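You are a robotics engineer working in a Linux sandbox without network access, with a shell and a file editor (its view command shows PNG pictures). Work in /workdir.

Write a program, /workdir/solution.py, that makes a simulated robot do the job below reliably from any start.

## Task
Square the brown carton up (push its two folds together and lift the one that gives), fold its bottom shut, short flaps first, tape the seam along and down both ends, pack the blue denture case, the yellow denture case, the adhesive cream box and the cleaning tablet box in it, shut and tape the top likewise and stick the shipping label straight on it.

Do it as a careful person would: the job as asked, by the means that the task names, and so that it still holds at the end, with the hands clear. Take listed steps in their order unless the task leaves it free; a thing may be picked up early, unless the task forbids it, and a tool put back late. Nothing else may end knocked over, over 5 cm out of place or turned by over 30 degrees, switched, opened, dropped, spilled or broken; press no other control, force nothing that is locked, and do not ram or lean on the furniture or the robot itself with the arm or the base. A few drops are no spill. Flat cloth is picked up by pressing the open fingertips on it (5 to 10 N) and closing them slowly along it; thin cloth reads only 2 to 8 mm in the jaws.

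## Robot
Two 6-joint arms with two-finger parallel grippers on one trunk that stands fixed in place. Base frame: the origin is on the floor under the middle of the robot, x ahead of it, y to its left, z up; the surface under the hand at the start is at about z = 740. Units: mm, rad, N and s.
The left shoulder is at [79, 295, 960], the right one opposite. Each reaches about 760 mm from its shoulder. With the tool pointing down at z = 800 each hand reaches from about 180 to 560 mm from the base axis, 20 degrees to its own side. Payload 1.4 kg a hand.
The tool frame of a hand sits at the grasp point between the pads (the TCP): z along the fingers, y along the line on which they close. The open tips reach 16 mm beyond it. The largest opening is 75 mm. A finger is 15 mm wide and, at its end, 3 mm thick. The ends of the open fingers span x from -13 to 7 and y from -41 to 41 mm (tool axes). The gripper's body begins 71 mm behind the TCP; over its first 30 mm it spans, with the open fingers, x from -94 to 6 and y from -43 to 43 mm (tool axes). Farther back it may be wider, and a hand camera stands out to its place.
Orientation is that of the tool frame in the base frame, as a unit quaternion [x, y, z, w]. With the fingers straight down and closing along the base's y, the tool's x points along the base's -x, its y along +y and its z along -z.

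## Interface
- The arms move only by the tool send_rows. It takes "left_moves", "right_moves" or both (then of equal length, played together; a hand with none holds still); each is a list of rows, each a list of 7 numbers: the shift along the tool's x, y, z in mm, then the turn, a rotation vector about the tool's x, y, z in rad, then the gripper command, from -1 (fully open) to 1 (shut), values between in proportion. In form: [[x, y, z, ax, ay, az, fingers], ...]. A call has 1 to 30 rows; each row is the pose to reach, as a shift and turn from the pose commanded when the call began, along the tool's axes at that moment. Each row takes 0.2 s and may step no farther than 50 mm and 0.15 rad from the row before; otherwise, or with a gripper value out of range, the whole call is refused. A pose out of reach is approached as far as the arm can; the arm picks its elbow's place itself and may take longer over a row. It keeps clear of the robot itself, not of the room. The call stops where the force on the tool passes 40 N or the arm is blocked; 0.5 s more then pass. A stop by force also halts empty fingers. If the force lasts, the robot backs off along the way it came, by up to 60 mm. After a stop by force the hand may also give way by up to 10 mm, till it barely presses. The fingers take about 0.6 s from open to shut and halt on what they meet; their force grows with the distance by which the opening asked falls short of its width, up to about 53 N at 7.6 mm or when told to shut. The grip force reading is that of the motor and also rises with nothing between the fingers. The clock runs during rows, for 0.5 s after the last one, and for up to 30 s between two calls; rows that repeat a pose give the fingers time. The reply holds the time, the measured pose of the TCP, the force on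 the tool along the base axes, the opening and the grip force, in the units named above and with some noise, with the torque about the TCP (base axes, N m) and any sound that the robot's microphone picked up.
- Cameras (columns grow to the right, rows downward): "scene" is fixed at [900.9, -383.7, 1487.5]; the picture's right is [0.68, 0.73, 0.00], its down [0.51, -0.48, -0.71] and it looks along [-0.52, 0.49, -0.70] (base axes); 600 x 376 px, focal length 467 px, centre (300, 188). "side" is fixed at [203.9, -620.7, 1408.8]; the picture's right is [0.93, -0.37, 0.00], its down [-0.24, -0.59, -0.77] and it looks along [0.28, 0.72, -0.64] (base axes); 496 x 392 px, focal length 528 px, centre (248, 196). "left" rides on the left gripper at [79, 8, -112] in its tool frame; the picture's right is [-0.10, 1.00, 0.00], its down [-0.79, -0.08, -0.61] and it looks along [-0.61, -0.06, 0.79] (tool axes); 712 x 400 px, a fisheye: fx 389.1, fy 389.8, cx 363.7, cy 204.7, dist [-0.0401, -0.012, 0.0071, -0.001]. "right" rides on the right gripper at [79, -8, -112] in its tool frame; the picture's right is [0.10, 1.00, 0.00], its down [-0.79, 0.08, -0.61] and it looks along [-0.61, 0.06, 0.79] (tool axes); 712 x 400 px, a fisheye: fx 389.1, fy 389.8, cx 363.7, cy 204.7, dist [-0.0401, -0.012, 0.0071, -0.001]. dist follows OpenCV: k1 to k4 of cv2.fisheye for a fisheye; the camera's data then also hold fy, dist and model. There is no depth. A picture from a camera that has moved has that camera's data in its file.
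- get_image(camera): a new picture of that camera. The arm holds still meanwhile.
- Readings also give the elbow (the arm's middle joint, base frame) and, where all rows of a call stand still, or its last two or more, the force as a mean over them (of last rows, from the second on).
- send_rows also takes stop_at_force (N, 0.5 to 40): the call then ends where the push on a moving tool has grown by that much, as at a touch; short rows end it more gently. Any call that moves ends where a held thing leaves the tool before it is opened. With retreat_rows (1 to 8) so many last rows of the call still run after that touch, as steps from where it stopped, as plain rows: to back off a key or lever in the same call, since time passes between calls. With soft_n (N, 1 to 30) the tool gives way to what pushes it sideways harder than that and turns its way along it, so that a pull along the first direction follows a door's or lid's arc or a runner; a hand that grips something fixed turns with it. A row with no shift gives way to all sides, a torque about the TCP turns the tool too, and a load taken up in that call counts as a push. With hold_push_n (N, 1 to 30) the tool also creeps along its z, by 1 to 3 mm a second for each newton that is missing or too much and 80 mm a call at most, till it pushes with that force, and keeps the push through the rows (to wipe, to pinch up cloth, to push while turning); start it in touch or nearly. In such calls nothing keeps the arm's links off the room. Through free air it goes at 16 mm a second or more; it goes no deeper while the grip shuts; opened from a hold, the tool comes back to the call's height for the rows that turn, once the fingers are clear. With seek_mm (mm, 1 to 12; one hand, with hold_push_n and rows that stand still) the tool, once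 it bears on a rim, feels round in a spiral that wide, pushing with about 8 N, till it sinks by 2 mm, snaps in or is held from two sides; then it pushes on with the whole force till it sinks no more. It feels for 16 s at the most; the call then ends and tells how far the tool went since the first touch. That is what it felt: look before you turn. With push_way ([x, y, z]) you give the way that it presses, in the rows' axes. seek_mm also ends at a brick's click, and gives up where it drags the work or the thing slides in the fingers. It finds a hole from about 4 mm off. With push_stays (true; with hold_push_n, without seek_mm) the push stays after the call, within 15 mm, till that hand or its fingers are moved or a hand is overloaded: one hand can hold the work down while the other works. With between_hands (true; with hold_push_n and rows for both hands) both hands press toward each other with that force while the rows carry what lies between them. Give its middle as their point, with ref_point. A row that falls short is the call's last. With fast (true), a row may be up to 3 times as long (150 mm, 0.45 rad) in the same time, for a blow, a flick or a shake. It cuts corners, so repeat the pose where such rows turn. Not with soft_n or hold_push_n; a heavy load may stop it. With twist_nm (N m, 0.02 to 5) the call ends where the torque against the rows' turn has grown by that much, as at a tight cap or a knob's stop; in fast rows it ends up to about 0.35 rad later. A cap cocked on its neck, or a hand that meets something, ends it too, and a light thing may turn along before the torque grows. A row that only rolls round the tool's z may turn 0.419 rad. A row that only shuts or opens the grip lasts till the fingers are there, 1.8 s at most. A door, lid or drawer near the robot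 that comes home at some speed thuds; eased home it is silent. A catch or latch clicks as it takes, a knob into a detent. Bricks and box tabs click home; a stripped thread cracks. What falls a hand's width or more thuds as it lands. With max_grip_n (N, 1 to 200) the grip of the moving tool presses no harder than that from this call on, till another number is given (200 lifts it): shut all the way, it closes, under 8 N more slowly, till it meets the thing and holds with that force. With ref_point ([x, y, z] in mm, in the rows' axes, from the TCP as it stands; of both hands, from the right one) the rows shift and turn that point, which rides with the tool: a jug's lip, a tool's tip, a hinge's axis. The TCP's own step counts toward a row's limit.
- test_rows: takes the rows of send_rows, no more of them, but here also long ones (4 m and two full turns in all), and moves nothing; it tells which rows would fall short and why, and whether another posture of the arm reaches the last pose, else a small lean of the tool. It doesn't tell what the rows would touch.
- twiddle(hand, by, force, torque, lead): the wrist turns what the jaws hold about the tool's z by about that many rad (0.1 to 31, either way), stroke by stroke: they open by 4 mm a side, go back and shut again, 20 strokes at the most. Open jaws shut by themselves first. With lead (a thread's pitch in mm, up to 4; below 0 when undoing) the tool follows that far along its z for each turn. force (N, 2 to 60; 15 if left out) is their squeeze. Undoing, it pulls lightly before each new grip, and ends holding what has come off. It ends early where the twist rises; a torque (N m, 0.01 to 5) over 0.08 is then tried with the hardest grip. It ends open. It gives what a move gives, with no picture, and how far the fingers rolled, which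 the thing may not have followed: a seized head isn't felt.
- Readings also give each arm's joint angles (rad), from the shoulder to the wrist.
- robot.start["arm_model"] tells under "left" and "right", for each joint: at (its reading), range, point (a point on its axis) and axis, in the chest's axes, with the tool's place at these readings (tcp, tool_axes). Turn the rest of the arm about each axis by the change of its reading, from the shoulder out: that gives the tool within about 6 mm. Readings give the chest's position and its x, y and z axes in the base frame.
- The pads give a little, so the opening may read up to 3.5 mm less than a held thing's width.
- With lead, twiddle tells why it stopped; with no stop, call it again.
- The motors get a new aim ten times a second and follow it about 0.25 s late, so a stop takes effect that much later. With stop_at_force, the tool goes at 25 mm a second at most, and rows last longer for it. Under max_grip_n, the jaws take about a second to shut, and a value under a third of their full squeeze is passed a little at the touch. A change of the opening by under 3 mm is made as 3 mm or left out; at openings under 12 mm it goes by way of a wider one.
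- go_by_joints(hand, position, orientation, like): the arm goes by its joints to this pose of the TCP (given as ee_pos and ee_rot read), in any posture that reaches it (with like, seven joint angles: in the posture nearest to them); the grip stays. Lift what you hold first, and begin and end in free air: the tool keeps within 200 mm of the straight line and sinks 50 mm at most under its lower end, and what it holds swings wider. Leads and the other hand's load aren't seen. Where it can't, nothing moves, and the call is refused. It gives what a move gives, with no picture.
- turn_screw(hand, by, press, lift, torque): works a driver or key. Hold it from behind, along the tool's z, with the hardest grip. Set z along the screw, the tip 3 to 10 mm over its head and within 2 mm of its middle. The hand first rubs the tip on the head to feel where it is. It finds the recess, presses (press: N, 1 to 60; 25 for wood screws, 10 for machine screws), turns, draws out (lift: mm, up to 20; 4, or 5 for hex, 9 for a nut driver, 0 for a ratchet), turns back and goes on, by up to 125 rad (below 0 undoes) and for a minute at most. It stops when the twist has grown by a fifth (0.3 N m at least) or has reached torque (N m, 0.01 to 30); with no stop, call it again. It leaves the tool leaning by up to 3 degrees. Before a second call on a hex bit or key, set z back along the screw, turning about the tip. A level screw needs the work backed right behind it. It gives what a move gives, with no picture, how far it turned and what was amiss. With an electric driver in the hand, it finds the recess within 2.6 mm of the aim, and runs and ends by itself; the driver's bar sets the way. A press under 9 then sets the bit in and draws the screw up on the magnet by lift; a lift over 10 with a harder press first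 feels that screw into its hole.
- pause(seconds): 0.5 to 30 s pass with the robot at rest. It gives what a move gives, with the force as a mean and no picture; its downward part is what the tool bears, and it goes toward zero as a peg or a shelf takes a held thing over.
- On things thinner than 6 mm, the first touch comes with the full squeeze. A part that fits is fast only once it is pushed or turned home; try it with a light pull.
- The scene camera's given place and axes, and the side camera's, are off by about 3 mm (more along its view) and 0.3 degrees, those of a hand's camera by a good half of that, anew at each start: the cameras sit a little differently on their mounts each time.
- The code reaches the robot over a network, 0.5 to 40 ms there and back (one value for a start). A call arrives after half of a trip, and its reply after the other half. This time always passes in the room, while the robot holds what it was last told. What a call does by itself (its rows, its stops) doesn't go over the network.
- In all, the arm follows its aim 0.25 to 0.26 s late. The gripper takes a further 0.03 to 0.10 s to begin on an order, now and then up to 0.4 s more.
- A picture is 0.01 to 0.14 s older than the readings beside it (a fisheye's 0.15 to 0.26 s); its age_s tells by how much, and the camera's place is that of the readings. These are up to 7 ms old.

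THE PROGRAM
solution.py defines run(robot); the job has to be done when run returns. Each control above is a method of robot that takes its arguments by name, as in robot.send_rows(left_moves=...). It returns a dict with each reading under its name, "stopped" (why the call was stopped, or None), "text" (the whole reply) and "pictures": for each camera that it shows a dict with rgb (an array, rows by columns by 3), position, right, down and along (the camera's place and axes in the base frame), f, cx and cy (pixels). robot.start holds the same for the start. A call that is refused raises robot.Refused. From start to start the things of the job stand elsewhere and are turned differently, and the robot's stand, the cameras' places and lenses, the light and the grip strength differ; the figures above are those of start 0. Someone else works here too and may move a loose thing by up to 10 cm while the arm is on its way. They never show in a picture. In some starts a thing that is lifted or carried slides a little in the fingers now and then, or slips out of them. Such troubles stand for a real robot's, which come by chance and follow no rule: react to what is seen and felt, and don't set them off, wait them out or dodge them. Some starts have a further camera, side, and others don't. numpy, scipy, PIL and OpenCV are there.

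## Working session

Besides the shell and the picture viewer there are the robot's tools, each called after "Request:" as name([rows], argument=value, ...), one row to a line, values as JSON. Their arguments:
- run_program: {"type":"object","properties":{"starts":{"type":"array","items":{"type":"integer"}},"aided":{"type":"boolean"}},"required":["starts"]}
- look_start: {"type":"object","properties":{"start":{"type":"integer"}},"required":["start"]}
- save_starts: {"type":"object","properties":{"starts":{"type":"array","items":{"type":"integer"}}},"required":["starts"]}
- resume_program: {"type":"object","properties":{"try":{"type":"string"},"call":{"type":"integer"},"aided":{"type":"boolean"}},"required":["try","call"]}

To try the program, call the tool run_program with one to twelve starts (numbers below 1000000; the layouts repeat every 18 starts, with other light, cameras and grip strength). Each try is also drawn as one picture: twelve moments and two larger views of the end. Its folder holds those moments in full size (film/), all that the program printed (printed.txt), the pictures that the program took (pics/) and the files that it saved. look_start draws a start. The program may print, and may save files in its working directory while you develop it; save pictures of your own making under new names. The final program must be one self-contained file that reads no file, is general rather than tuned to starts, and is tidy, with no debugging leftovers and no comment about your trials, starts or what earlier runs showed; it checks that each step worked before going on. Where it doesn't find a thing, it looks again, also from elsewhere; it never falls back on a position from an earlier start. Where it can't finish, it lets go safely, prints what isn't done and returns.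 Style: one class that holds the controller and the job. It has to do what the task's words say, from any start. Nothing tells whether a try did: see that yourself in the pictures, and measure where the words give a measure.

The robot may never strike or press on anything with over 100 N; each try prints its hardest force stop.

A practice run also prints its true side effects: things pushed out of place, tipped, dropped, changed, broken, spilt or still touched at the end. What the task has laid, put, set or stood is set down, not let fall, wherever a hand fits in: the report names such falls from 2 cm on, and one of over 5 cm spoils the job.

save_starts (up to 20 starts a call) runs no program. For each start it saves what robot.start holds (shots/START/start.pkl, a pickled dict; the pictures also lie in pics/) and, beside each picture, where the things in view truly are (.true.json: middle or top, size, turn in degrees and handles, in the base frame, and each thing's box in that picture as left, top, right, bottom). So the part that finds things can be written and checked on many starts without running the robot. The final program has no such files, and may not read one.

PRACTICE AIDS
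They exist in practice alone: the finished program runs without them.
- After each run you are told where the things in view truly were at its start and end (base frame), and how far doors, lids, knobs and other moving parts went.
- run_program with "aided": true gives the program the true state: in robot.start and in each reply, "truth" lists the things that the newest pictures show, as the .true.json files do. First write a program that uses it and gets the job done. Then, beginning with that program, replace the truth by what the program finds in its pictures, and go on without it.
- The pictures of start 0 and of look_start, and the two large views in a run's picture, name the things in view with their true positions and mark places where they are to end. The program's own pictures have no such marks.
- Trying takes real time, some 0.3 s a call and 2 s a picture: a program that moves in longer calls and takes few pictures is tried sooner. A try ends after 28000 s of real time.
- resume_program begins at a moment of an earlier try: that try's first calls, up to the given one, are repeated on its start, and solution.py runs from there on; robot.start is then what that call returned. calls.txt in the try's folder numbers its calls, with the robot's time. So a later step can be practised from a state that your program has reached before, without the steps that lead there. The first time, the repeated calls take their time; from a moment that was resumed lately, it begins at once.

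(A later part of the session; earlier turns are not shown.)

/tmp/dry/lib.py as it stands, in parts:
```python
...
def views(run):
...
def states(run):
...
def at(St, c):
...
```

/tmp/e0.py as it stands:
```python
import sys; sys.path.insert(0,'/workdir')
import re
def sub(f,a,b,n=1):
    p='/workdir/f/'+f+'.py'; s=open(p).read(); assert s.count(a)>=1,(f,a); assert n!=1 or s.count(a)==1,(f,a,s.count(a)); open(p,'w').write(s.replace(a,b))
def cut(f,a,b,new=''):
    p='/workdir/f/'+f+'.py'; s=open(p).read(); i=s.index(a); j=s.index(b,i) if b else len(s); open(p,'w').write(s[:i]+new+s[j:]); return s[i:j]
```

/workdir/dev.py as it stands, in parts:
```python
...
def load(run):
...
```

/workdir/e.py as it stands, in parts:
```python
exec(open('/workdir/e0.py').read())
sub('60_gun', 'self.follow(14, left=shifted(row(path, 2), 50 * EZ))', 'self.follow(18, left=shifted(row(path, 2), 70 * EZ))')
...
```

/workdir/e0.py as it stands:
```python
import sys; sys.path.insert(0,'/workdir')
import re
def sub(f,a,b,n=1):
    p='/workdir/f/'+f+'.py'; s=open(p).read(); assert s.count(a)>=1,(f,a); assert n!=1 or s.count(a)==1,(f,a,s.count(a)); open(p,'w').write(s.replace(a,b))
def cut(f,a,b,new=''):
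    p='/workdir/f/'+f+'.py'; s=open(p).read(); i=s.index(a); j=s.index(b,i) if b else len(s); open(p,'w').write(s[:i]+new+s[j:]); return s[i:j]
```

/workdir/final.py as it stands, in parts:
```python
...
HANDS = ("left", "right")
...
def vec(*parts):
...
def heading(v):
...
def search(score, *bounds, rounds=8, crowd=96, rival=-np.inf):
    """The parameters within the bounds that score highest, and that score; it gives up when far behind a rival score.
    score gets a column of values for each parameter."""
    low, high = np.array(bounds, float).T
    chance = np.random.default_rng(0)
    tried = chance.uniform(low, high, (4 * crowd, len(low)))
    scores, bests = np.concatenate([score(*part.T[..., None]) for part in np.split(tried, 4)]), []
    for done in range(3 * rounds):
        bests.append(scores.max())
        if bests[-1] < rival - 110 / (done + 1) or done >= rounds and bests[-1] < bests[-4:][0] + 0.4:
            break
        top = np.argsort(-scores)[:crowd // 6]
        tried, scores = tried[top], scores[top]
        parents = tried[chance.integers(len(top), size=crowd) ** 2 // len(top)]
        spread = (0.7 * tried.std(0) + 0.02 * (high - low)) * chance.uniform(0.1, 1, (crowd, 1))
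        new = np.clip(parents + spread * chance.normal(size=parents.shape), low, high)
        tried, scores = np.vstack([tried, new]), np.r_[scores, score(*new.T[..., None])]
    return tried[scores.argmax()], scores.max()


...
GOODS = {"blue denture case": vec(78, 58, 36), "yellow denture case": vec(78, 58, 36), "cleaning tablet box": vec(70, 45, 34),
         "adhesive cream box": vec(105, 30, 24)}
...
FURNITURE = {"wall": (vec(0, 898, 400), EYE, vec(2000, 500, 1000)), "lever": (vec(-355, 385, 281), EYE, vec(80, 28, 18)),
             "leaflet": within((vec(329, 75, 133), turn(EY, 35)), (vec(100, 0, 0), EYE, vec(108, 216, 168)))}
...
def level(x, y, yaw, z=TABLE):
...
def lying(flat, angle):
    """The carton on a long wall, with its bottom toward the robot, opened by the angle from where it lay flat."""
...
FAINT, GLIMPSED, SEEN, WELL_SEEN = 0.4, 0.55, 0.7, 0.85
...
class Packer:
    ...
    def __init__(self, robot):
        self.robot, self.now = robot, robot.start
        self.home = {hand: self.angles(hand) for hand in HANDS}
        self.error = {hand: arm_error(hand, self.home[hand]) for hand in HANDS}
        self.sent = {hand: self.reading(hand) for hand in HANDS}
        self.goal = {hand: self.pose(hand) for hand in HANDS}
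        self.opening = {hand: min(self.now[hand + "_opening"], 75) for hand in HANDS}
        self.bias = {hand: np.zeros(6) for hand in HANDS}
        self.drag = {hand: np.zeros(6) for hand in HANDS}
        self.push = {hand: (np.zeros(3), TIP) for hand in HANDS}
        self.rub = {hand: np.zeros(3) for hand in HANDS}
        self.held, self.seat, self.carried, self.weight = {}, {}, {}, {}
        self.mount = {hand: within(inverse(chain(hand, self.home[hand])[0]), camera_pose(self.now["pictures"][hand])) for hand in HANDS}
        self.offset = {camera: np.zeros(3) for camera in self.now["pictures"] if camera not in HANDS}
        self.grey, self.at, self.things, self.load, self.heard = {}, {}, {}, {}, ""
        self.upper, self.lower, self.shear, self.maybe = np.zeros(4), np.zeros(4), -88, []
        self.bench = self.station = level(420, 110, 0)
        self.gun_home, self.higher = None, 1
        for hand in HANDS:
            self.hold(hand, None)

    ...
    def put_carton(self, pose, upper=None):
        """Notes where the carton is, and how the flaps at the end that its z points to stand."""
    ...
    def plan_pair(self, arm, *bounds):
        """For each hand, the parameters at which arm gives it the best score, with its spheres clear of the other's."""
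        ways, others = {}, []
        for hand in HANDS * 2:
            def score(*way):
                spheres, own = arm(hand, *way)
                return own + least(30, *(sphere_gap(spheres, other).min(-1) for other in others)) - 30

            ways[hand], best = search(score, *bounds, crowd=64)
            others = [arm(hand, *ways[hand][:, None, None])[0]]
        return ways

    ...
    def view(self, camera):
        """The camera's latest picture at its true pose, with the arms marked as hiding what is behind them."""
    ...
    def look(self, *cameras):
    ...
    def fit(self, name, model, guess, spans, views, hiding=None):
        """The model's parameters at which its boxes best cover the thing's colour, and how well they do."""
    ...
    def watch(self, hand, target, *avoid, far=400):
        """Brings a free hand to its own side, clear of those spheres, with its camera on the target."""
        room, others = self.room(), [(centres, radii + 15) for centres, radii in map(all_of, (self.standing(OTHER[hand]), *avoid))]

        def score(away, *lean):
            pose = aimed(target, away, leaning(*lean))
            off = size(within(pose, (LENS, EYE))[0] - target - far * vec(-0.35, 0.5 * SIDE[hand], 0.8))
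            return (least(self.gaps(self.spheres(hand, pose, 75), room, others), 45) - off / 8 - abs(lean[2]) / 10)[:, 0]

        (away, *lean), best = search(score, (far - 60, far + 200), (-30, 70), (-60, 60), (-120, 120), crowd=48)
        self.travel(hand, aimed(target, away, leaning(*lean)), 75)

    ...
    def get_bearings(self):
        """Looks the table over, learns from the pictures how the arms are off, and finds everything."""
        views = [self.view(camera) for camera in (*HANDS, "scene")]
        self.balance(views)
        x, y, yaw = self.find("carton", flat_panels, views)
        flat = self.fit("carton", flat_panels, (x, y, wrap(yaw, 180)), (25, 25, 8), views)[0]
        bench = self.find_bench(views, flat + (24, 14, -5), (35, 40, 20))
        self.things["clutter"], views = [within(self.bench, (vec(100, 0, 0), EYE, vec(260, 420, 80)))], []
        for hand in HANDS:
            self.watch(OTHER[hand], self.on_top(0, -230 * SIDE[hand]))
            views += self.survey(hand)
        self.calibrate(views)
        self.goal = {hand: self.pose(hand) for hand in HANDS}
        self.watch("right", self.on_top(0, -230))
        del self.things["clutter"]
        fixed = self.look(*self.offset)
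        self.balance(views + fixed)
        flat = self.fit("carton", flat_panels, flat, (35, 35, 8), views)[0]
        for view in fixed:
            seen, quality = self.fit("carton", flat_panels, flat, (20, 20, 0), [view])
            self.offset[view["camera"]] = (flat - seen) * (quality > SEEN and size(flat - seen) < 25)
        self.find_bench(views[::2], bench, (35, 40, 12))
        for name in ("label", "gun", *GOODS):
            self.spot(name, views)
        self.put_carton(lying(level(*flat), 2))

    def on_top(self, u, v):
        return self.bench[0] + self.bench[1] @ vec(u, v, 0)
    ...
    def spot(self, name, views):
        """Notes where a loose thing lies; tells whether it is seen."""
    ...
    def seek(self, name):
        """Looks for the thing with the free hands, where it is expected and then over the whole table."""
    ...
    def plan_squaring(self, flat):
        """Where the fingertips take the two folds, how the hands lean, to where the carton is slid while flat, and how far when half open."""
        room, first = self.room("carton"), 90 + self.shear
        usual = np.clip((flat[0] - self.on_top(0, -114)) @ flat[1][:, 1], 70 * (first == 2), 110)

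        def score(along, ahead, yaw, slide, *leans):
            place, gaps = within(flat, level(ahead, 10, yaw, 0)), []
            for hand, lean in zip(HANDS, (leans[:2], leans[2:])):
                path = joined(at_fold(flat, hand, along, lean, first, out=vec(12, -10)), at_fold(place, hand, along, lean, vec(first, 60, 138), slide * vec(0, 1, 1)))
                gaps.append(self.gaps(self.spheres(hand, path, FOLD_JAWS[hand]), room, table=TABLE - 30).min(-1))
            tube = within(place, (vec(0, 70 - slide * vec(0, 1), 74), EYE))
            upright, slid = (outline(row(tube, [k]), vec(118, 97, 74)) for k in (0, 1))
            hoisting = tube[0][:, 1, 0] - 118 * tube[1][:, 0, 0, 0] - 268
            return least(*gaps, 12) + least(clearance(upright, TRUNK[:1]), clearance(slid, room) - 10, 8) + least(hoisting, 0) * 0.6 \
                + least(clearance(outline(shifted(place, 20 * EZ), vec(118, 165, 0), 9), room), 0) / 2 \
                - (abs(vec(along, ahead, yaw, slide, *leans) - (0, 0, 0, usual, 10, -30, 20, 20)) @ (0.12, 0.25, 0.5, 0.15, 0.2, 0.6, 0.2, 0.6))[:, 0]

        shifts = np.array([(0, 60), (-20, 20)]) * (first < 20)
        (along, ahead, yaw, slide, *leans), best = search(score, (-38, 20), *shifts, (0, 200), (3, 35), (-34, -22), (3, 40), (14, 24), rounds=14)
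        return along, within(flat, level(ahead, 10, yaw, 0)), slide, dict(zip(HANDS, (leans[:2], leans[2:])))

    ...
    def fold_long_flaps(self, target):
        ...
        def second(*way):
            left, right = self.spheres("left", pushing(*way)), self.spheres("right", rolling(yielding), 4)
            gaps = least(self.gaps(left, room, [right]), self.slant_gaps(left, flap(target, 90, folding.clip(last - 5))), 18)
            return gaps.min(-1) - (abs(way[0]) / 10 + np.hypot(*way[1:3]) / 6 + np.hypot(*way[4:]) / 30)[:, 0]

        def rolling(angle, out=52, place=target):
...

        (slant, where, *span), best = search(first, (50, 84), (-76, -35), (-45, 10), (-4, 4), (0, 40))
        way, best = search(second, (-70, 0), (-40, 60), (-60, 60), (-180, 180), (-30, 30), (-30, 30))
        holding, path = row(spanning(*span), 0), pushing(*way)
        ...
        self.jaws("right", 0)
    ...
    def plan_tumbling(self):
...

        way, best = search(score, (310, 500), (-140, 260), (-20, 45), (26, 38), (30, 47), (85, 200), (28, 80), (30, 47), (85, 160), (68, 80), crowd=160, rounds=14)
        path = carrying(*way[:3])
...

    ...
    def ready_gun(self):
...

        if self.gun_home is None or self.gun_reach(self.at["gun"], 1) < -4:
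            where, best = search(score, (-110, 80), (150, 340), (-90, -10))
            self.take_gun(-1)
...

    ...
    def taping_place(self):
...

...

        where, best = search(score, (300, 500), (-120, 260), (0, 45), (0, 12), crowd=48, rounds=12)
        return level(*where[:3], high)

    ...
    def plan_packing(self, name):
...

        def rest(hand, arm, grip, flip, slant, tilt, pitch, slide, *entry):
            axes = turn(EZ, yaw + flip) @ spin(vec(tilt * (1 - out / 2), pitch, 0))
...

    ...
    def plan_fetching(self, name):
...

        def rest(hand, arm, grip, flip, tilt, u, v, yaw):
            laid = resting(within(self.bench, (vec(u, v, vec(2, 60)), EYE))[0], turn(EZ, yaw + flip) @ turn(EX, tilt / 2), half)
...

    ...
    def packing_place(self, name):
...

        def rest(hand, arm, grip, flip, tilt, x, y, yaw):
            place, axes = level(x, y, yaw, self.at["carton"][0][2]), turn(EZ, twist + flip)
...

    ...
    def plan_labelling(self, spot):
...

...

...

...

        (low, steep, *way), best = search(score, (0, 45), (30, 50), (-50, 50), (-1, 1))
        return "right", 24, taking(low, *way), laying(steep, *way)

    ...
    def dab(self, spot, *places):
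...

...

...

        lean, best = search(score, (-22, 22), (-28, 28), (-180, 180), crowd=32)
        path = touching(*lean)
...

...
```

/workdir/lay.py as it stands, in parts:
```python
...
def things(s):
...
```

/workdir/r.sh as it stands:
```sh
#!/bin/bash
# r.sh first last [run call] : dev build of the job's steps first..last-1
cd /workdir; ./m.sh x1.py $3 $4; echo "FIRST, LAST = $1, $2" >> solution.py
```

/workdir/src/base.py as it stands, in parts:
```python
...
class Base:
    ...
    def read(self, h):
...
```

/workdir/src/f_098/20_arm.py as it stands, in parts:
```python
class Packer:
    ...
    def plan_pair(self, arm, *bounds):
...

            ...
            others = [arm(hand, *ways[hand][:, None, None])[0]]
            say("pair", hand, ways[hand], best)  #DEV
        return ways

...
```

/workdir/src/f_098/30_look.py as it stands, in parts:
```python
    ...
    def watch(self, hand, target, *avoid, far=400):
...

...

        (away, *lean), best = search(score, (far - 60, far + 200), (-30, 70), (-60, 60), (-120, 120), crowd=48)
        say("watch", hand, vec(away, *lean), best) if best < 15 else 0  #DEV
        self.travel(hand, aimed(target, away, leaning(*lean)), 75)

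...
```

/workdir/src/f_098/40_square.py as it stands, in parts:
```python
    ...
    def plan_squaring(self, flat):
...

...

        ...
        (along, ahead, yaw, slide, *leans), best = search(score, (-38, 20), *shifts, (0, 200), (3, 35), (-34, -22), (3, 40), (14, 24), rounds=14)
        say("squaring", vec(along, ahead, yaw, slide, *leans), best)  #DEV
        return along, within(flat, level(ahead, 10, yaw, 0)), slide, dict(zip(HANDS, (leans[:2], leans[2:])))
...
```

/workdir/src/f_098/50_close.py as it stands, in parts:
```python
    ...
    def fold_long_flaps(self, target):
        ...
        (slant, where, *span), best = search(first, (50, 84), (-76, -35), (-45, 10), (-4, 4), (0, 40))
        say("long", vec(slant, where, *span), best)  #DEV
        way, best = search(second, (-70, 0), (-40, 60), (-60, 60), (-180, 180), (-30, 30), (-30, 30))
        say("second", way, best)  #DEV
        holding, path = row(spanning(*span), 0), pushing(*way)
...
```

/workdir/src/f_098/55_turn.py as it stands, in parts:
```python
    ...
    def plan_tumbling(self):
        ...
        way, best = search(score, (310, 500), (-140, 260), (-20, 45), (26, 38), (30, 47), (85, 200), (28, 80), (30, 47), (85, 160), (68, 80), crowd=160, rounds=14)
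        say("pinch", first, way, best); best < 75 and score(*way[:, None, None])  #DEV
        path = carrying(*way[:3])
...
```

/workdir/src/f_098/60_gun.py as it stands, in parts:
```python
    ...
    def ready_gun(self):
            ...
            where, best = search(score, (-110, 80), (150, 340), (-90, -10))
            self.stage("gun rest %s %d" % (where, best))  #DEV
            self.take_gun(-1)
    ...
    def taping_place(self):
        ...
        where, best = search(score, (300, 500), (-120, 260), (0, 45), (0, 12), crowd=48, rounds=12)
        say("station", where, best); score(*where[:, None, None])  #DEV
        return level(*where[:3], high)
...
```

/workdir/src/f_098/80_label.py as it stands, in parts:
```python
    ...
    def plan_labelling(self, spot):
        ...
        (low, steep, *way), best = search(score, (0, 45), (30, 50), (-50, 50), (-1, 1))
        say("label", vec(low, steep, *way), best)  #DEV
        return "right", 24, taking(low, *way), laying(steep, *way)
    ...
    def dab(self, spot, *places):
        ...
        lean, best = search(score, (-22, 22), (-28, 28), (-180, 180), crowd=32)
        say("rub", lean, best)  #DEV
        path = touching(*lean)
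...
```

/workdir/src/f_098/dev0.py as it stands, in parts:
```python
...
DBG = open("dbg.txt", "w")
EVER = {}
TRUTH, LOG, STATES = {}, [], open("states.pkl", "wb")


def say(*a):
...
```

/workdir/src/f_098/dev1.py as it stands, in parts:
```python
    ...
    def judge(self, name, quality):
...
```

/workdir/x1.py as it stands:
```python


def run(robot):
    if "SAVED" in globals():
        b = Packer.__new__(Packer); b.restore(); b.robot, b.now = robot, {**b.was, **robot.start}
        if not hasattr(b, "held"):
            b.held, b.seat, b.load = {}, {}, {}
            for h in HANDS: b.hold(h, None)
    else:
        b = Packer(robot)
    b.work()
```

```bash
cd /workdir && for d in runs/09[678]_*; do echo -n "$(basename $d) "; grep -m7 "^  seen" $d/dbg.txt | awk '{printf "%s:%s ", $3, ($4 ~ /^q/ ? $4 : $5)}'; grep "^offset" $d/dbg.txt | awk '{printf " %s %s", $2, $NF}'; grep "^pairs" $d/dbg.txt; done 2>/dev/null | cut -c1-200
```

```text
096_start144 label:q93 gun:q96 blue:q98 yellow:q96 cleani:q79 adhesi:q97 carton:q100  scene 0.90 side 0.78pairs 11285 4298 0.29
096_start145 label:q98 gun:q98 blue:q99 yellow:q98 cleani:q88 adhesi:q98 carton:q100  scene 0.88 side 0.87pairs 13354 6898 0.27
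096_start146 label:q92 gun:q98 blue:q99 yellow:q98 cleani:q89 adhesi:q99 carton:q100  scene 0.87 side 0.74pairs 12285 5049 0.28
096_start147 label:q95 gun:q98 blue:q99 yellow:q96 cleani:q86 adhesi:q99 carton:q100  scene 0.88 side 0.89pairs 12788 5580 0.26
096_start148 label:q96 gun:q97 blue:q99 yellow:q95 cleani:q95 adhesi:q99 carton:q100  scene 0.69 side 0.78pairs 14016 7294 0.23
096_start151 label:q96 gun:q98 blue:q99 yellow:q98 cleani:q77 adhesi:q98 carton:q100  scene 0.78 side 0.89pairs 12767 5620 0.27
096_start152 label:q96 gun:q98 blue:q97 yellow:q96 cleani:q99 adhesi:q99 carton:q100  scene 0.87 side 0.90pairs 10477 4215 0.31
096_start153 label:q94 gun:q98 blue:q99 yellow:q96 cleani:q80 adhesi:q98 carton:q100  scene 0.90 side 0.90pairs 12599 6293 0.25
096_start156 label:q90 gun:q96 blue:q99 yellow:q94 cleani:q98 adhesi:q99 carton:q100  scene 0.83 side 0.85pairs 13222 6042 0.25
096_start157 label:q94 gun:q98 blue:q99 yellow:q97 cleani:q88 adhesi:q99 carton:q100  scene 0.83 side 0.81pairs 12302 5505 0.30
096_start159 label:q95 gun:q97 blue:q98 yellow:q96 cleani:q97 adhesi:q98 carton:q100  scene 0.89 side 0.70pairs 11932 5047 0.32
096_start174 label:q94 gun:q93 blue:q99 yellow:q97 cleani:q86 adhesi:q99 carton:q100  scene 0.70 side 0.72pairs 13118 6241 0.25
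097_start149 label:q96 gun:q98 blue:q99 yellow:q98 cleani:q89 adhesi:q99 carton:q100  scene 0.89 side 0.87pairs 12473 5276 0.29
097_start150 label:q94 gun:q96 blue:q99 yellow:q97 cleani:q95 adhesi:q99 carton:q100  scene 0.86 side 0.90pairs 10905 4239 0.30
097_start154 label:q96 gun:q98 blue:q99 yellow:q98 cleani:q76 adhesi:q98 carton:q100  scene 0.82 side 0.86pairs 10755 4295 0.32
097_start155 label:q95 gun:q98 blue:q97 yellow:q96 cleani:q56 adhesi:q99 carton:q100  scene 0.88 side 0.87pairs 12288 5915 0.28
097_start158 label:q94 gun:q98 blue:q99 yellow:q98 cleani:q74 adhesi:q99 carton:q100  scene 0.83 side 0.90pairs 10123 3889 0.28
097_start160 label:q97 gun:q97 blue:q99 yellow:q97 cleani:q84 adhesi:q99 carton:q100  scene 0.88 side 0.78pairs 12741 5657 0.26
097_start161 label:q95 gun:q97 blue:q97 yellow:q96 cleani:q74 adhesi:q99 carton:q100  scene 0.88 side 0.90pairs 11250 4348 0.28
097_start164 label:q96 gun:q97 blue:q99 yellow:q97 cleani:q97 adhesi:q99 carton:q100  scene 0.89 side 0.87pairs 11893 4927 0.28
097_start165 label:q94 gun:q97 blue:q99 yellow:q98 cleani:q86 adhesi:q99 carton:q100  scene 0.79 side 0.90pairs 12376 4848 0.28
097_start175 label:q95 gun:q98 blue:q99 yellow:q97 cleani:q89 adhesi:q99 carton:q100  scene 0.78 side 0.75pairs 11098 5117 0.28
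097_start192 label:q95 gun:q94 blue:q99 yellow:q97 cleani:q95 adhesi:q99 carton:q100  scene 0.75 side 0.66pairs 12382 5632 0.25
097_start210 label:q93 gun:q95 blue:q99 yellow:q98 cleani:q84 adhesi:q99 carton:q100  scene 0.73 side 0.89pairs 13013 6104 0.27
098_start162 label:q91 gun:q96 blue:q97 yellow:q97 cleani:q67 adhesi:q96 carton:q100  scene 0.87 side 0.90pairs 12872 5546 0.28
098_start163 label:q94 gun:q98 blue:q99 yellow:q97 cleani:q97 adhesi:q99 carton:q100  scene 0.89 side 0.78pairs 13255 6943 0.24
098_start166 label:q94 gun:q98 blue:q99 yellow:q96 cleani:q94 adhesi:q99 carton:q100  scene 0.89 side 0.60pairs 13410 6265 0.26
098_start169 label:q94 gun:q99 blue:q99 yellow:q97 cleani:q95 adhesi:q98 carton:q100  scene 0.90 side 0.89pairs 13245 6101 0.26
098_start170 label:q96 gun:q96 blue:q96 yellow:q97 cleani:q98 adhesi:q99 carton:q100  scene 0.87 side 0.90pairs 10281 3759 0.29
098_start177 label:q93 gun:q98 blue:q98 yellow:q97 cleani:q97 adhesi:q98 carton:q100  scene 0.90 side 0.59pairs 11993 5009 0.29
098_start182 label:q97 gun:q97 blue:q99 yellow:q98 cleani:q96 adhesi:q99 carton:q100  scene 0.87 side 0.80pairs 11864 5105 0.31
098_start183 label:q96 gun:q97 blue:q99 yellow:q99 cleani:q62 adhesi:q99 carton:q100  scene 0.90 side 0.82pairs 11788 4561 0.28
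098_start193 label:q95 gun:q98 blue:q99 yellow:q96 cleani:q95 adhesi:q99 carton:q100  scene 0.88 side 0.87pairs 11931 5452 0.28
098_start201 label:q95 gun:q98 blue:q99 yellow:q98 cleani:q90 adhesi:q99 carton:q100  scene 0.88 side 0.77pairs 12104 5053 0.25
098_start228 label:q94 gun:q95 blue:q99 yellow:q98 cleani:q84 adhesi:q99 carton:q100  scene 0.82 side 0.81pairs 12126 5008 0.25
098_start246 label:q90 gun:q94 blue:q99 yellow:q97 cleani:q94 adhesi:q99 carton:q100  scene 0.65 side 0.89pairs 13134 6418 0.27
```

```bash
cd /workdir && python3 - <<'P'
import pickle,glob
for p in sorted(glob.glob('shots/*/start.pkl'),key=lambda p:int(p.split('/')[1])):
    print(p.split('/')[1], list(pickle.load(open(p,'rb'))['pictures']), end='; ')
P
echo; for d in runs/0[89]*; do grep -q "^offset" $d/dbg.txt 2>/dev/null && (grep -q "^offset side" $d/dbg.txt || echo -n "$d "); done; echo; df -h /workdir | tail -1; du -sh runs
```

```text
0 ['scene', 'right', 'left', 'side']; 1 ['scene', 'right', 'left', 'side']; 2 ['scene', 'right', 'left', 'side']; 3 ['scene', 'right', 'left', 'side']; 4 ['scene', 'right', 'left', 'side']; 5 ['scene', 'right', 'left', 'side']; 6 ['scene', 'right', 'left', 'side']; 7 ['scene', 'right', 'left', 'side']; 8 ['scene', 'right', 'left', 'side']; 9 ['scene', 'right', 'left', 'side']; 10 ['scene', 'right', 'left', 'side']; 11 ['scene', 'right', 'left', 'side']; 12 ['scene', 'right', 'left', 'side']; 13 ['scene', 'right', 'left', 'side']; 14 ['scene', 'right', 'left', 'side']; 15 ['scene', 'right', 'left', 'side']; 16 ['scene', 'right', 'left', 'side']; 17 ['scene', 'right', 'left', 'side']; 

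/dev/vda        252G   17G   65G  21% /
15G	runs
```

```bash
cd /workdir && for f in f/[0-8]*.py; do grep -v '#DEV' $f | awk -v f=$(basename $f .py) 'length>130 {n++} END {printf "%s:%d ", f, n}'; done; echo; cat dg.py
```

```text
00_head:3 05_things:15 10_see:9 20_arm:10 30_look:9 35_find:3 40_square:10 50_close:9 55_turn:3 60_gun:7 70_pack:11 80_label:3 85_job:1 
import sys,glob,re
short={"the carton doesn't come square":'Sq',"the carton doesn't stand on its end":'Up',"the long flaps don't stay folded":'|L',"the short flaps don't stay folded":'sh',"the carton doesn't get to its place":'mv',"the long flaps don't stay out":'sp',"long flaps":'lo',"hold":'ho',"take gun":'g',"tape":'t',"the carton doesn't turn over":'Tu',"blue denture case":'B',"yellow denture case":'Y',"cleaning tablet box":'T',"adhesive cream box":'C',"label":'La',"return gun":'rg','END':'END'}
for d in sorted(glob.glob('runs/%s_start*'%sys.argv[1]), key=lambda d:int(d.split('start')[1])):
    s=int(d.split('start')[1])
    if sys.argv[2:] and str(s) not in sys.argv[2:]: continue
    out=[]
    try: L=open(d+'/dbg.txt').read().split('\n')
    except OSError: print(s,'no dbg'); continue
    for l in L:
        l=re.sub(r'rip\d+ ','',l); w=l.split()
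        if not w: continue
        if w[0]=='STAGE':
            t=' '.join(w[3:]); out.append((short[t]+w[1]) if t in short else 'G'+w[1] if t.startswith('gun rest') else '\n   !!%s %s\n  '%(w[1],t))
        elif w[0]=='TAPED': out.append('<'+'/'.join(str(p.count('r'))+'S'*p.count('S') for p in l[6:].split('/'))+'>')
        elif w[0] in('MOVED','BLOCKED','MISSED','CRASH'):
            if w[0]=='MOVED' and 'carton' in l and out and 'carton' in out[-1] and 'MOVED' in out[-1]: continue
            out.append('{'+re.sub(r' +',' ',l)[:70]+'}')
        elif w[0]=='TEXT':
            t=re.sub(r'heard: (rip|snap)[a-z, ]*|head pan, tilt: \[.*?\]','',' '.join(w[2:])).strip()
            if t: out.append('{%s %s}'%(w[1],t[:70]))
    print('== %d (L%d):'%(s,s%18),*out)
```

```bash
cd /workdir && cat > t_flatq.py <<'P'
from lib import *
import glob
for run in sys.argv[1:]:
    V = views(run); St = states(run)
    c = V[32]['call']; b = at(St, c + 1); b.things = {k: v for k, v in b.things.items() if k in FURNITURE}
    p = b.at['carton']; flat = vec(*p[0][:2], heading(-p[1][:, 2]))
    print(run, [v['camera'][0] for v in V[:4]], b.fit('carton', flat_panels, flat, (25, 25, 8), V[:3])[1], b.fit('carton', flat_panels, flat, (35, 35, 8), V[3:31])[1], flush=True)
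P
python3 t_flatq.py 098_start228 098_start246 098_start183 098_start177 098_start166 097_start192 097_start155 096_start174 096_start148 096_start159
```

```text
098_start228 ['l', 'r', 's', 'l'] 0.7372809703075422 0.7555737514088112
098_start246 ['l', 'r', 's', 'l'] 0.7490129148280018 0.7504645240804901
098_start183 ['l', 'r', 's', 'l'] 0.8596844041807592 0.7580438233421657
098_start177 ['l', 'r', 's', 'l'] 0.5897020560442823 0.6154185948065658
098_start166 ['l', 'r', 's', 'l'] 0.7678079551543384 0.8377489818242629
097_start192 ['l', 'r', 's', 'l'] 0.5698624914161176 0.7822803068100421
097_start155 ['l', 'r', 's', 'l'] 0.774884251312336 0.8125865011577462
096_start174 ['l', 'r', 's', 'l'] 0.6387477153992082 0.7749546640518432
096_start148 ['l', 'r', 's', 'l'] 0.6572526522207829 0.7940839118278145
096_start159 ['l', 'r', 's', 'l'] 0.647035697576878 0.6302875886086536
```

```bash
cd /workdir && cat > e1.py <<'P'
exec(open('/workdir/e0.py').read())
sub('00_head', "    return tried[scores.argmax()], scores.max()", "    search.best = scores.max()  #DEV\n    return tried[scores.argmax()], scores.max()")
sub('20_arm', "ways[hand], best = search(score, *bounds, crowd=64)", "ways[hand], _ = search(score, *bounds, crowd=64)")
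sub('20_arm', 'say("pair", hand, ways[hand], best)', 'say("pair", hand, ways[hand], search.best)')
sub('30_look', "(away, *lean), best = search(", "(away, *lean), _ = search(")
sub('30_look', 'vec(away, *lean), best) if best < 15', 'vec(away, *lean), search.best) if search.best < 15')
sub('40_square', "(along, ahead, yaw, slide, *leans), best = search(score, (-38, 20), *shifts, (0, 200), (3, 35), (-34, -22), (3, 40), (14, 24), rounds=14)",
    "bounds = (-38, 20), *shifts, (0, 200), (3, 35), (-34, -22), (3, 40), (14, 24)\n        (along, ahead, yaw, slide, *leans), _ = search(score, *bounds, rounds=14)")
sub('40_square', "slide, *leans), best)  #DEV", "slide, *leans), search.best)  #DEV")
sub('50_close', "(slant, where, *span), best = search", "(slant, where, *span), _ = search")
sub('50_close', "*span), best)  #DEV", "*span), search.best)  #DEV")
sub('50_close', "way, best = search(second", "way, _ = search(second")
sub('50_close', 'say("second", way, best)', 'say("second", way, search.best)')
sub('55_turn', "way, best = search(score, (310, 500), (-140, 260), (-20, 45), (26, 38), (30, 47), (85, 200), (28, 80), (30, 47), (85, 160), (68, 80), crowd=160, rounds=14)",
    "left, right = [(30, 47), (85, 200), (28, 80)], [(30, 47), (85, 160), (68, 80)]\n        way, _ = search(score, (310, 500), (-140, 260), (-20, 45), (26, 38), *left, *right, crowd=160, rounds=14)")
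sub('55_turn', 'say("pinch", first, way, best); best < 75', 'say("pinch", first, way, search.best); search.best < 75')
sub('60_gun', "where, best = search(score, (-110", "where, _ = search(score, (-110")
sub('60_gun', '% (where, best))', '% (where, search.best))')
sub('60_gun', "where, best = search(score, (300", "where, _ = search(score, (300")
sub('60_gun', 'say("station", where, best)', 'say("station", where, search.best)')
sub('80_label', "(low, steep, *way), best = search", "(low, steep, *way), _ = search")
sub('80_label', 'vec(low, steep, *way), best)', 'vec(low, steep, *way), search.best)')
sub('80_label', "lean, best = search", "lean, _ = search")
sub('80_label', 'say("rub", lean, best)', 'say("rub", lean, search.best)')
sub('70_pack', "def rest(hand, arm, grip, flip, slant, tilt, pitch, slide, *entry):", "def rest(hand, _arm, grip, flip, _slant, tilt, pitch, slide, *entry):")
sub('70_pack', "def rest(hand, arm, grip, flip, tilt, u, v, yaw):", "def rest(hand, _arm, grip, flip, tilt, u, v, yaw):")
sub('70_pack', "def rest(hand, arm, grip, flip, tilt, x, y, yaw):", "def rest(hand, arm, grip, flip, _tilt, x, y, yaw):")
sub('35_find', '''        views = [self.view(camera) for camera in (*HANDS, "scene")]
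''', '''        views = self.look(*HANDS, "scene")
''')
sub('35_find', '''        flat = self.fit("carton", flat_panels, flat, (35, 35, 8), views)[0]
''', '''        flat, quality = self.fit("carton", flat_panels, flat, (35, 35, 8), views)
        say("flat q%d" % (100 * quality))  #DEV
        if quality < FAINT:
            raise RuntimeError("the carton isn't found")
''')
sub('35_find', '''        for name in ("label", "gun", *GOODS):
            self.spot(name, views)
        self.put_carton(lying(level(*flat), 2))
        self.judge("carton", 1)  #DEV
''', '''        unseen = [name for name in ("label", "gun", *GOODS) if not self.spot(name, views)]
        self.put_carton(lying(level(*flat), 2))
        self.judge("carton", 1)  #DEV
        for name in unseen:
            with contextlib.suppress(RuntimeError):
                self.seek(name)
''')
sub('20_arm', '''        self.grey, self.at, self.things''', '''        if NOSIDE: self.offset.pop("side", 0)  #DEV
        self.grey, self.at, self.things''')
sub('dev0', "EVER = {}\n", "EVER = {}\nNOSIDE = 0\n")
P
python3 e1.py && ./final.sh && awk 'length>120 {print NR": "$0}' final.py | grep '"""\|^[0-9]*: *#' 
```

```text
  2003  12935 107432 final.py
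unused __init__
never loaded __init__
rest 1762 {'_arm', '_slant'}
rest 1775 {'_arm'}
rest 1787 {'_tilt'}
longest [160, 160, 162, 162, 164, 166, 166, 168, 173, 173] 50 147
218:     """The error that is off the usual one by those shares of its spread. Its shift counts at the tool, in the home posture."""
272:     """The hinge of the upper flap on the wall that faces that way, folded in by the angle: x out of the flap, z to its rim."""
296:     """The right hand's fingers lying across the seam, or drawn out from there. They roll a little where the wrist is at its limit."""
329:     """The gun with its roller at that place in the plane of the seam. Toward the ends it is swung out of that plane, to ease the arm."""
1090:         """Notes how the carton stands or lies, as expected or as it may, with its shear and its upper flaps; tells whether it is seen."""
1122:         """Brings a hand to the start of a plan for a loose thing, anew if that has moved. Gives the plan with its path set by a last look."""
1151:         """Where the fingertips take the two folds, how the hands lean, to where the carton is slid while flat, and how far when half open."""
1255:         """The hand, and its path, that takes the lying carton by its uppermost bottom flap and stands it on its other end."""
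1405:         """The right hand sets the carton to the target by its right flap and rolls that over the short flaps, which the left keeps down.
1598:         """Sees with the hand's own camera how far the gun has slid in the jaws, and with the other's how its roller has swung.
1730:         """The best way to pick a box up and to do the rest. freedom limits how far the jaws are off its middle, lean, tilt and twist.
1731:         Gives the room to spare, the hand, its opening and its path, and what rest gives besides its own room and its liking."""
1784:         """A place for the open carton between the arms, which leaves a hand room to take that box and lets it reach in."""
1797:         """The way into the carton if it has the needed room, else perhaps one to a better place; and which of them it is.
1975:         """Does a step of the job, after a trouble anew from what is seen; gives the first trouble if it can't be done."""
```

```bash
cd /workdir && cat > e1.py <<'P'
exec(open('/workdir/e0.py').read())
sub('35_find', '''        views = self.look(*HANDS, "scene")
''', '''        self.things, views = {}, self.look(*HANDS, "scene")
''')
P
python3 e1.py && ./r.sh 0 11 && echo "NOSIDE = 1" >> solution.py && python3 -m py_compile solution.py && tail -4 solution.py && cp -r f src/f_099
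```

```text
        b = Packer(robot)
    b.work()
FIRST, LAST = 0, 11
NOSIDE = 1
```

Request:
run_program(starts=[252,253,254,255,256,257,258,259,260,264,265,267], aided=true)

```text
start 252: the program ran to its end; ended at 1510 s after 1081 calls; force stops 0; side effects: none; picture: runs/099_start252/film.png
truly, at the start (base frame, mm): blue denture case middle [627.0, 194.0, 758.0], turned 95.0 degrees; brown carton inside top [423.0, 158.0, 813.0], turned -91.0 degrees; yellow denture case middle [643.0, 62.0, 758.0], turned -94.0 degrees; adhesive cream box middle [455.0, -221.0, 752.0], turned 178.0 degrees; cleaning tablet box middle [374.0, -121.0, 757.0], turned -22.0 degrees; shipping label middle [571.0, -196.0, 815.0], turned -91.0 degrees; brown carton left bottom flap middle [386.0, 184.0, 748.0], turned to 0.0 degrees (shut 90.0, open 0.0); brown carton front bottom flap middle [381.0, 159.0, 742.0], turned to 0.0 degrees (shut 90.0, open 0.0); brown carton left wall middle [466.0, 182.0, 748.0], turned to 2.0 degrees (shut 90.0, open 0.0); brown carton left top flap middle [546.0, 180.0, 748.0], turned to 0.0 degrees (shut 90.0, open 0.0); red tape gun middle [514.0, 368.0, 769.0], turned 4.0 degrees; brown carton back bottom flap middle [378.0, 19.0, 751.0], turned to 0.0 degrees (shut 90.0, open 0.0); brown carton front top flap middle [549.0, 154.0, 742.0], turned to 0.0 degrees (shut 90.0, open 0.0); brown carton back wall middle [462.0, 17.0, 751.0], turned to 178.0 degrees (shut 90.0, open 0.0); brown carton right wall middle [461.0, -9.0, 744.0], turned to 2.0 degrees (shut 90.0, open 0.0); brown carton back top flap middle [545.0, 15.0, 751.0], turned to 0.0 degrees (shut 90.0, open 0.0)
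truly, at the end (base frame, mm): brown carton middle [394.0, 102.0, 790.0], turned 27.0 degrees; shipping label middle [426.0, 35.0, 840.0], turned -63.0 degrees; brown carton front top flap middle [410.0, 70.0, 838.0], turned to 90.2 degrees (shut 90.0, open 0.0); brown carton left top flap middle [372.0, 10.0, 834.0], turned to 89.9 degrees (shut 90.0, open 0.0); red tape gun middle [516.0, 367.0, 769.0], turned 3.0 degrees; brown carton right top flap middle [481.0, 65.0, 834.0], turned to 89.9 degrees (shut 90.0, open 0.0); brown carton back top flap middle [443.0, 6.0, 838.0], turned to 90.2 degrees (shut 90.0, open 0.0); brown carton left wall middle [340.0, -6.0, 790.0], turned to 89.6 degrees (shut 90.0, open 0.0); brown carton right wall middle [513.0, 81.0, 790.0], turned to 89.6 degrees (shut 90.0, open 0.0); brown carton back wall middle [459.0, -26.0, 790.0], turned to 90.4 degrees (shut 90.0, open 0.0); door lever middle [117.0, 522.0, 1021.0], turned to -0.0 degrees (shut 0.0, open 40.0)
truly, parts that move: brown carton left bottom flap turns from 90 (shut) to 0 (open) degrees: 0 at the start, 0 to 128.6 on the way, 89.7 at the end; brown carton front bottom flap turns from 90 (shut) to 0 (open) degrees: 0 at the start, -40.8 to 90.3 on the way, 90 at the end; brown carton left wall turns from 90 (shut) to 0 (open) degrees: 2 at the start, 2 to 135 on the way, 89.6 at the end; brown carton left top flap turns from 90 (shut) to 0 (open) degrees: 0 at the start, 0 to 119.4 on the way, 89.9 at the end; brown carton back bottom flap turns from 90 (shut) to 0 (open) degrees: 0 at the start, -39.6 to 90.1 on the way, 90 at the end; brown carton front top flap turns from 90 (shut) to 0 (open) degrees: 0 at the start, -40.9 to 90.4 on the way, 90.2 at the end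; brown carton back wall turns from 90 (shut) to 0 (open) degrees: 178 at the start, 45 to 178 on the way, 90.4 at the end; brown carton right wall turns from 90 (shut) to 0 (open) degrees: 2 at the start, 2 to 135 on the way, 89.6 at the end

start 253: the program ran to its end; ended at 1562 s after 1102 calls; force stops 0; side effects: none; picture: runs/099_start253/film.png
truly, at the start (base frame, mm): blue denture case middle [654.0, 243.0, 758.0], turned -100.0 degrees; brown carton inside top [388.0, 163.0, 813.0], turned -74.0 degrees; yellow denture case middle [638.0, 110.0, 758.0], turned -86.0 degrees; adhesive cream box middle [358.0, -191.0, 752.0], turned -176.0 degrees; cleaning tablet box middle [685.0, -70.0, 757.0], turned 149.0 degrees; shipping label middle [636.0, -207.0, 815.0], turned -104.0 degrees; brown carton left wall middle [421.0, 199.0, 748.0], turned to 2.0 degrees (shut 90.0, open 0.0); brown carton left bottom flap middle [344.0, 177.0, 748.0], turned to 0.0 degrees (shut 90.0, open 0.0); brown carton front bottom flap middle [348.0, 152.0, 742.0], turned to 0.0 degrees (shut 90.0, open 0.0); brown carton left top flap middle [498.0, 220.0, 748.0], turned to 0.0 degrees (shut 90.0, open 0.0); brown carton front top flap middle [509.0, 197.0, 742.0], turned to 0.0 degrees (shut 90.0, open 0.0); red tape gun middle [545.0, 378.0, 769.0], turned -2.0 degrees; brown carton back wall middle [466.0, 40.0, 751.0], turned to 178.0 degrees (shut 90.0, open 0.0); brown carton back bottom flap middle [385.0, 17.0, 751.0], turned to 0.0 degrees (shut 90.0, open 0.0); brown carton back top flap middle [547.0, 63.0, 751.0], turned to 0.0 degrees (shut 90.0, open 0.0); brown carton right wall middle [473.0, 15.0, 744.0], turned to 2.0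 degrees (shut 90.0, open 0.0)
truly, at the end (base frame, mm): brown carton middle [381.0, 110.0, 790.0], turned 29.0 degrees; shipping label middle [415.0, 47.0, 840.0], turned -62.0 degrees; brown carton right top flap middle [470.0, 77.0, 834.0], turned to 90.0 degrees (shut 90.0, open 0.0); brown carton front top flap middle [398.0, 79.0, 838.0], turned to 90.2 degrees (shut 90.0, open 0.0); brown carton right wall middle [501.0, 94.0, 790.0], turned to 89.2 degrees (shut 90.0, open 0.0); brown carton back top flap middle [434.0, 16.0, 838.0], turned to 90.3 degrees (shut 90.0, open 0.0); brown carton left top flap middle [362.0, 19.0, 834.0], turned to 90.0 degrees (shut 90.0, open 0.0); red tape gun middle [541.0, 378.0, 769.0], turned -2.0 degrees; brown carton back wall middle [451.0, -15.0, 790.0], turned to 90.8 degrees (shut 90.0, open 0.0); brown carton left wall middle [331.0, 1.0, 790.0], turned to 89.2 degrees (shut 90.0, open 0.0); door lever middle [138.0, 553.0, 1021.0], turned to -0.0 degrees (shut 0.0, open 40.0); carton leaflet middle [806.0, 189.0, 873.0], turned -95.0 degrees
truly, parts that move: brown carton left wall turns from 90 (shut) to 0 (open) degrees: 2 at the start, 2 to 135 on the way, 89.2 at the end; brown carton left bottom flap turns from 90 (shut) to 0 (open) degrees: 0 at the start, 0 to 125.2 on the way, 89.7 at the end; brown carton front bottom flap turns from 90 (shut) to 0 (open) degrees: 0 at the start, -40.7 to 90.3 on the way, 90 at the end; brown carton left top flap turns from 90 (shut) to 0 (open) degrees: 0 at the start, 0 to 126.4 on the way, 90 at the end; brown carton front top flap turns from 90 (shut) to 0 (open) degrees: 0 at the start, -40.5 to 90.3 on the way, 90.2 at the end; brown carton back wall turns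 from 90 (shut) to 0 (open) degrees: 178 at the start, 45 to 178 on the way, 90.8 at the end; brown carton back bottom flap turns from 90 (shut) to 0 (open) degrees: 0 at the start, -40.2 to 90 on the way, 90 at the end; brown carton back top flap turns from 90 (shut) to 0 (open) degrees: 0 at the start, -40.5 to 90.3 on the way, 90.3 at the end

start 254: the program ran to its end; ended at 1503 s after 1110 calls; force stops 0; side effects: none; picture: runs/099_start254/film.png
truly, at the start (base frame, mm): blue denture case middle [592.0, 206.0, 758.0], turned -112.0 degrees; brown carton inside top [325.0, 122.0, 813.0], turned -102.0 degrees; yellow denture case middle [577.0, 57.0, 758.0], turned -8.0 degrees; adhesive cream box middle [374.0, -207.0, 752.0], turned 148.0 degrees; cleaning tablet box middle [511.0, -46.0, 757.0], turned -92.0 degrees; shipping label middle [535.0, -207.0, 815.0], turned -126.0 degrees; brown carton left bottom flap middle [293.0, 154.0, 748.0], turned to 0.0 degrees (shut 90.0, open 0.0); brown carton front bottom flap middle [284.0, 130.0, 742.0], turned to 0.0 degrees (shut 90.0, open 0.0); brown carton left wall middle [371.0, 138.0, 748.0], turned to 2.0 degrees (shut 90.0, open 0.0); brown carton left top flap middle [449.0, 122.0, 748.0], turned to 0.0 degrees (shut 90.0, open 0.0); brown carton back bottom flap middle [255.0, -7.0, 751.0], turned to 0.0 degrees (shut 90.0, open 0.0); brown carton front top flap middle [448.0, 96.0, 742.0], turned to 0.0 degrees (shut 90.0, open 0.0); brown carton back wall middle [337.0, -24.0, 751.0], turned to 178.0 degrees (shut 90.0, open 0.0); brown carton right bottom flap middle [254.0, -32.0, 744.0], turned to -0.0 degrees (shut 90.0, open 0.0); brown carton right wall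 middle [332.0, -49.0, 744.0], turned to 2.0 degrees (shut 90.0, open 0.0); red tape gun middle [461.0, 373.0, 769.0], turned 3.0 degrees
truly, at the end (base frame, mm): brown carton middle [365.0, 107.0, 790.0], turned 26.0 degrees; shipping label middle [406.0, 45.0, 840.0], turned -64.0 degrees; brown carton front top flap middle [381.0, 75.0, 838.0], turned to 90.2 degrees (shut 90.0, open 0.0); brown carton right top flap middle [453.0, 68.0, 834.0], turned to 89.9 degrees (shut 90.0, open 0.0); brown carton right wall middle [485.0, 84.0, 790.0], turned to 89.1 degrees (shut 90.0, open 0.0); brown carton back top flap middle [414.0, 10.0, 838.0], turned to 90.2 degrees (shut 90.0, open 0.0); brown carton left top flap middle [342.0, 16.0, 834.0], turned to 89.9 degrees (shut 90.0, open 0.0); red tape gun middle [459.0, 373.0, 769.0], turned 3.0 degrees; brown carton left wall middle [310.0, 0.0, 790.0], turned to 89.1 degrees (shut 90.0, open 0.0); brown carton back wall middle [429.0, -22.0, 790.0], turned to 90.9 degrees (shut 90.0, open 0.0); door lever middle [77.0, 525.0, 1021.0], turned to -0.0 degrees (shut 0.0, open 40.0); carton leaflet middle [751.0, 124.0, 873.0], turned -94.0 degrees
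truly, parts that move: brown carton left bottom flap turns from 90 (shut) to 0 (open) degrees: 0 at the start, 0 to 123.2 on the way, 89.7 at the end; brown carton front bottom flap turns from 90 (shut) to 0 (open) degrees: 0 at the start, -41.2 to 90.3 on the way, 90 at the end; brown carton left wall turns from 90 (shut) to 0 (open) degrees: 2 at the start, 2 to 135 on the way, 89.1 at the end; brown carton left top flap turns from 90 (shut) to 0 (open) degrees: 0 at the start, 0 to 130.5 on the way, 89.9 at the end; brown carton back bottom flap turns from 90 (shut) to 0 (open) degrees: 0 at the start, -40.4 to 90 on the way, 90 at the end; brown carton front top flap turns from 90 (shut) to 0 (open) degrees: 0 at the start, -40.7 to 90.4 on the way, 90.2 at the end; brown carton back wall turns from 90 (shut) to 0 (open) degrees: 178 at the start, 45 to 178 on the way, 90.9 at the end; brown carton right bottom flap turns from 90 (shut) to 0 (open) degrees: -0 at the start, -0 to 124.6 on the way, 89.7 at the end

start 255: the program ran to its end; ended at 1645 s after 1202 calls; force stops 0; side effects: none; picture: runs/099_start255/film.png
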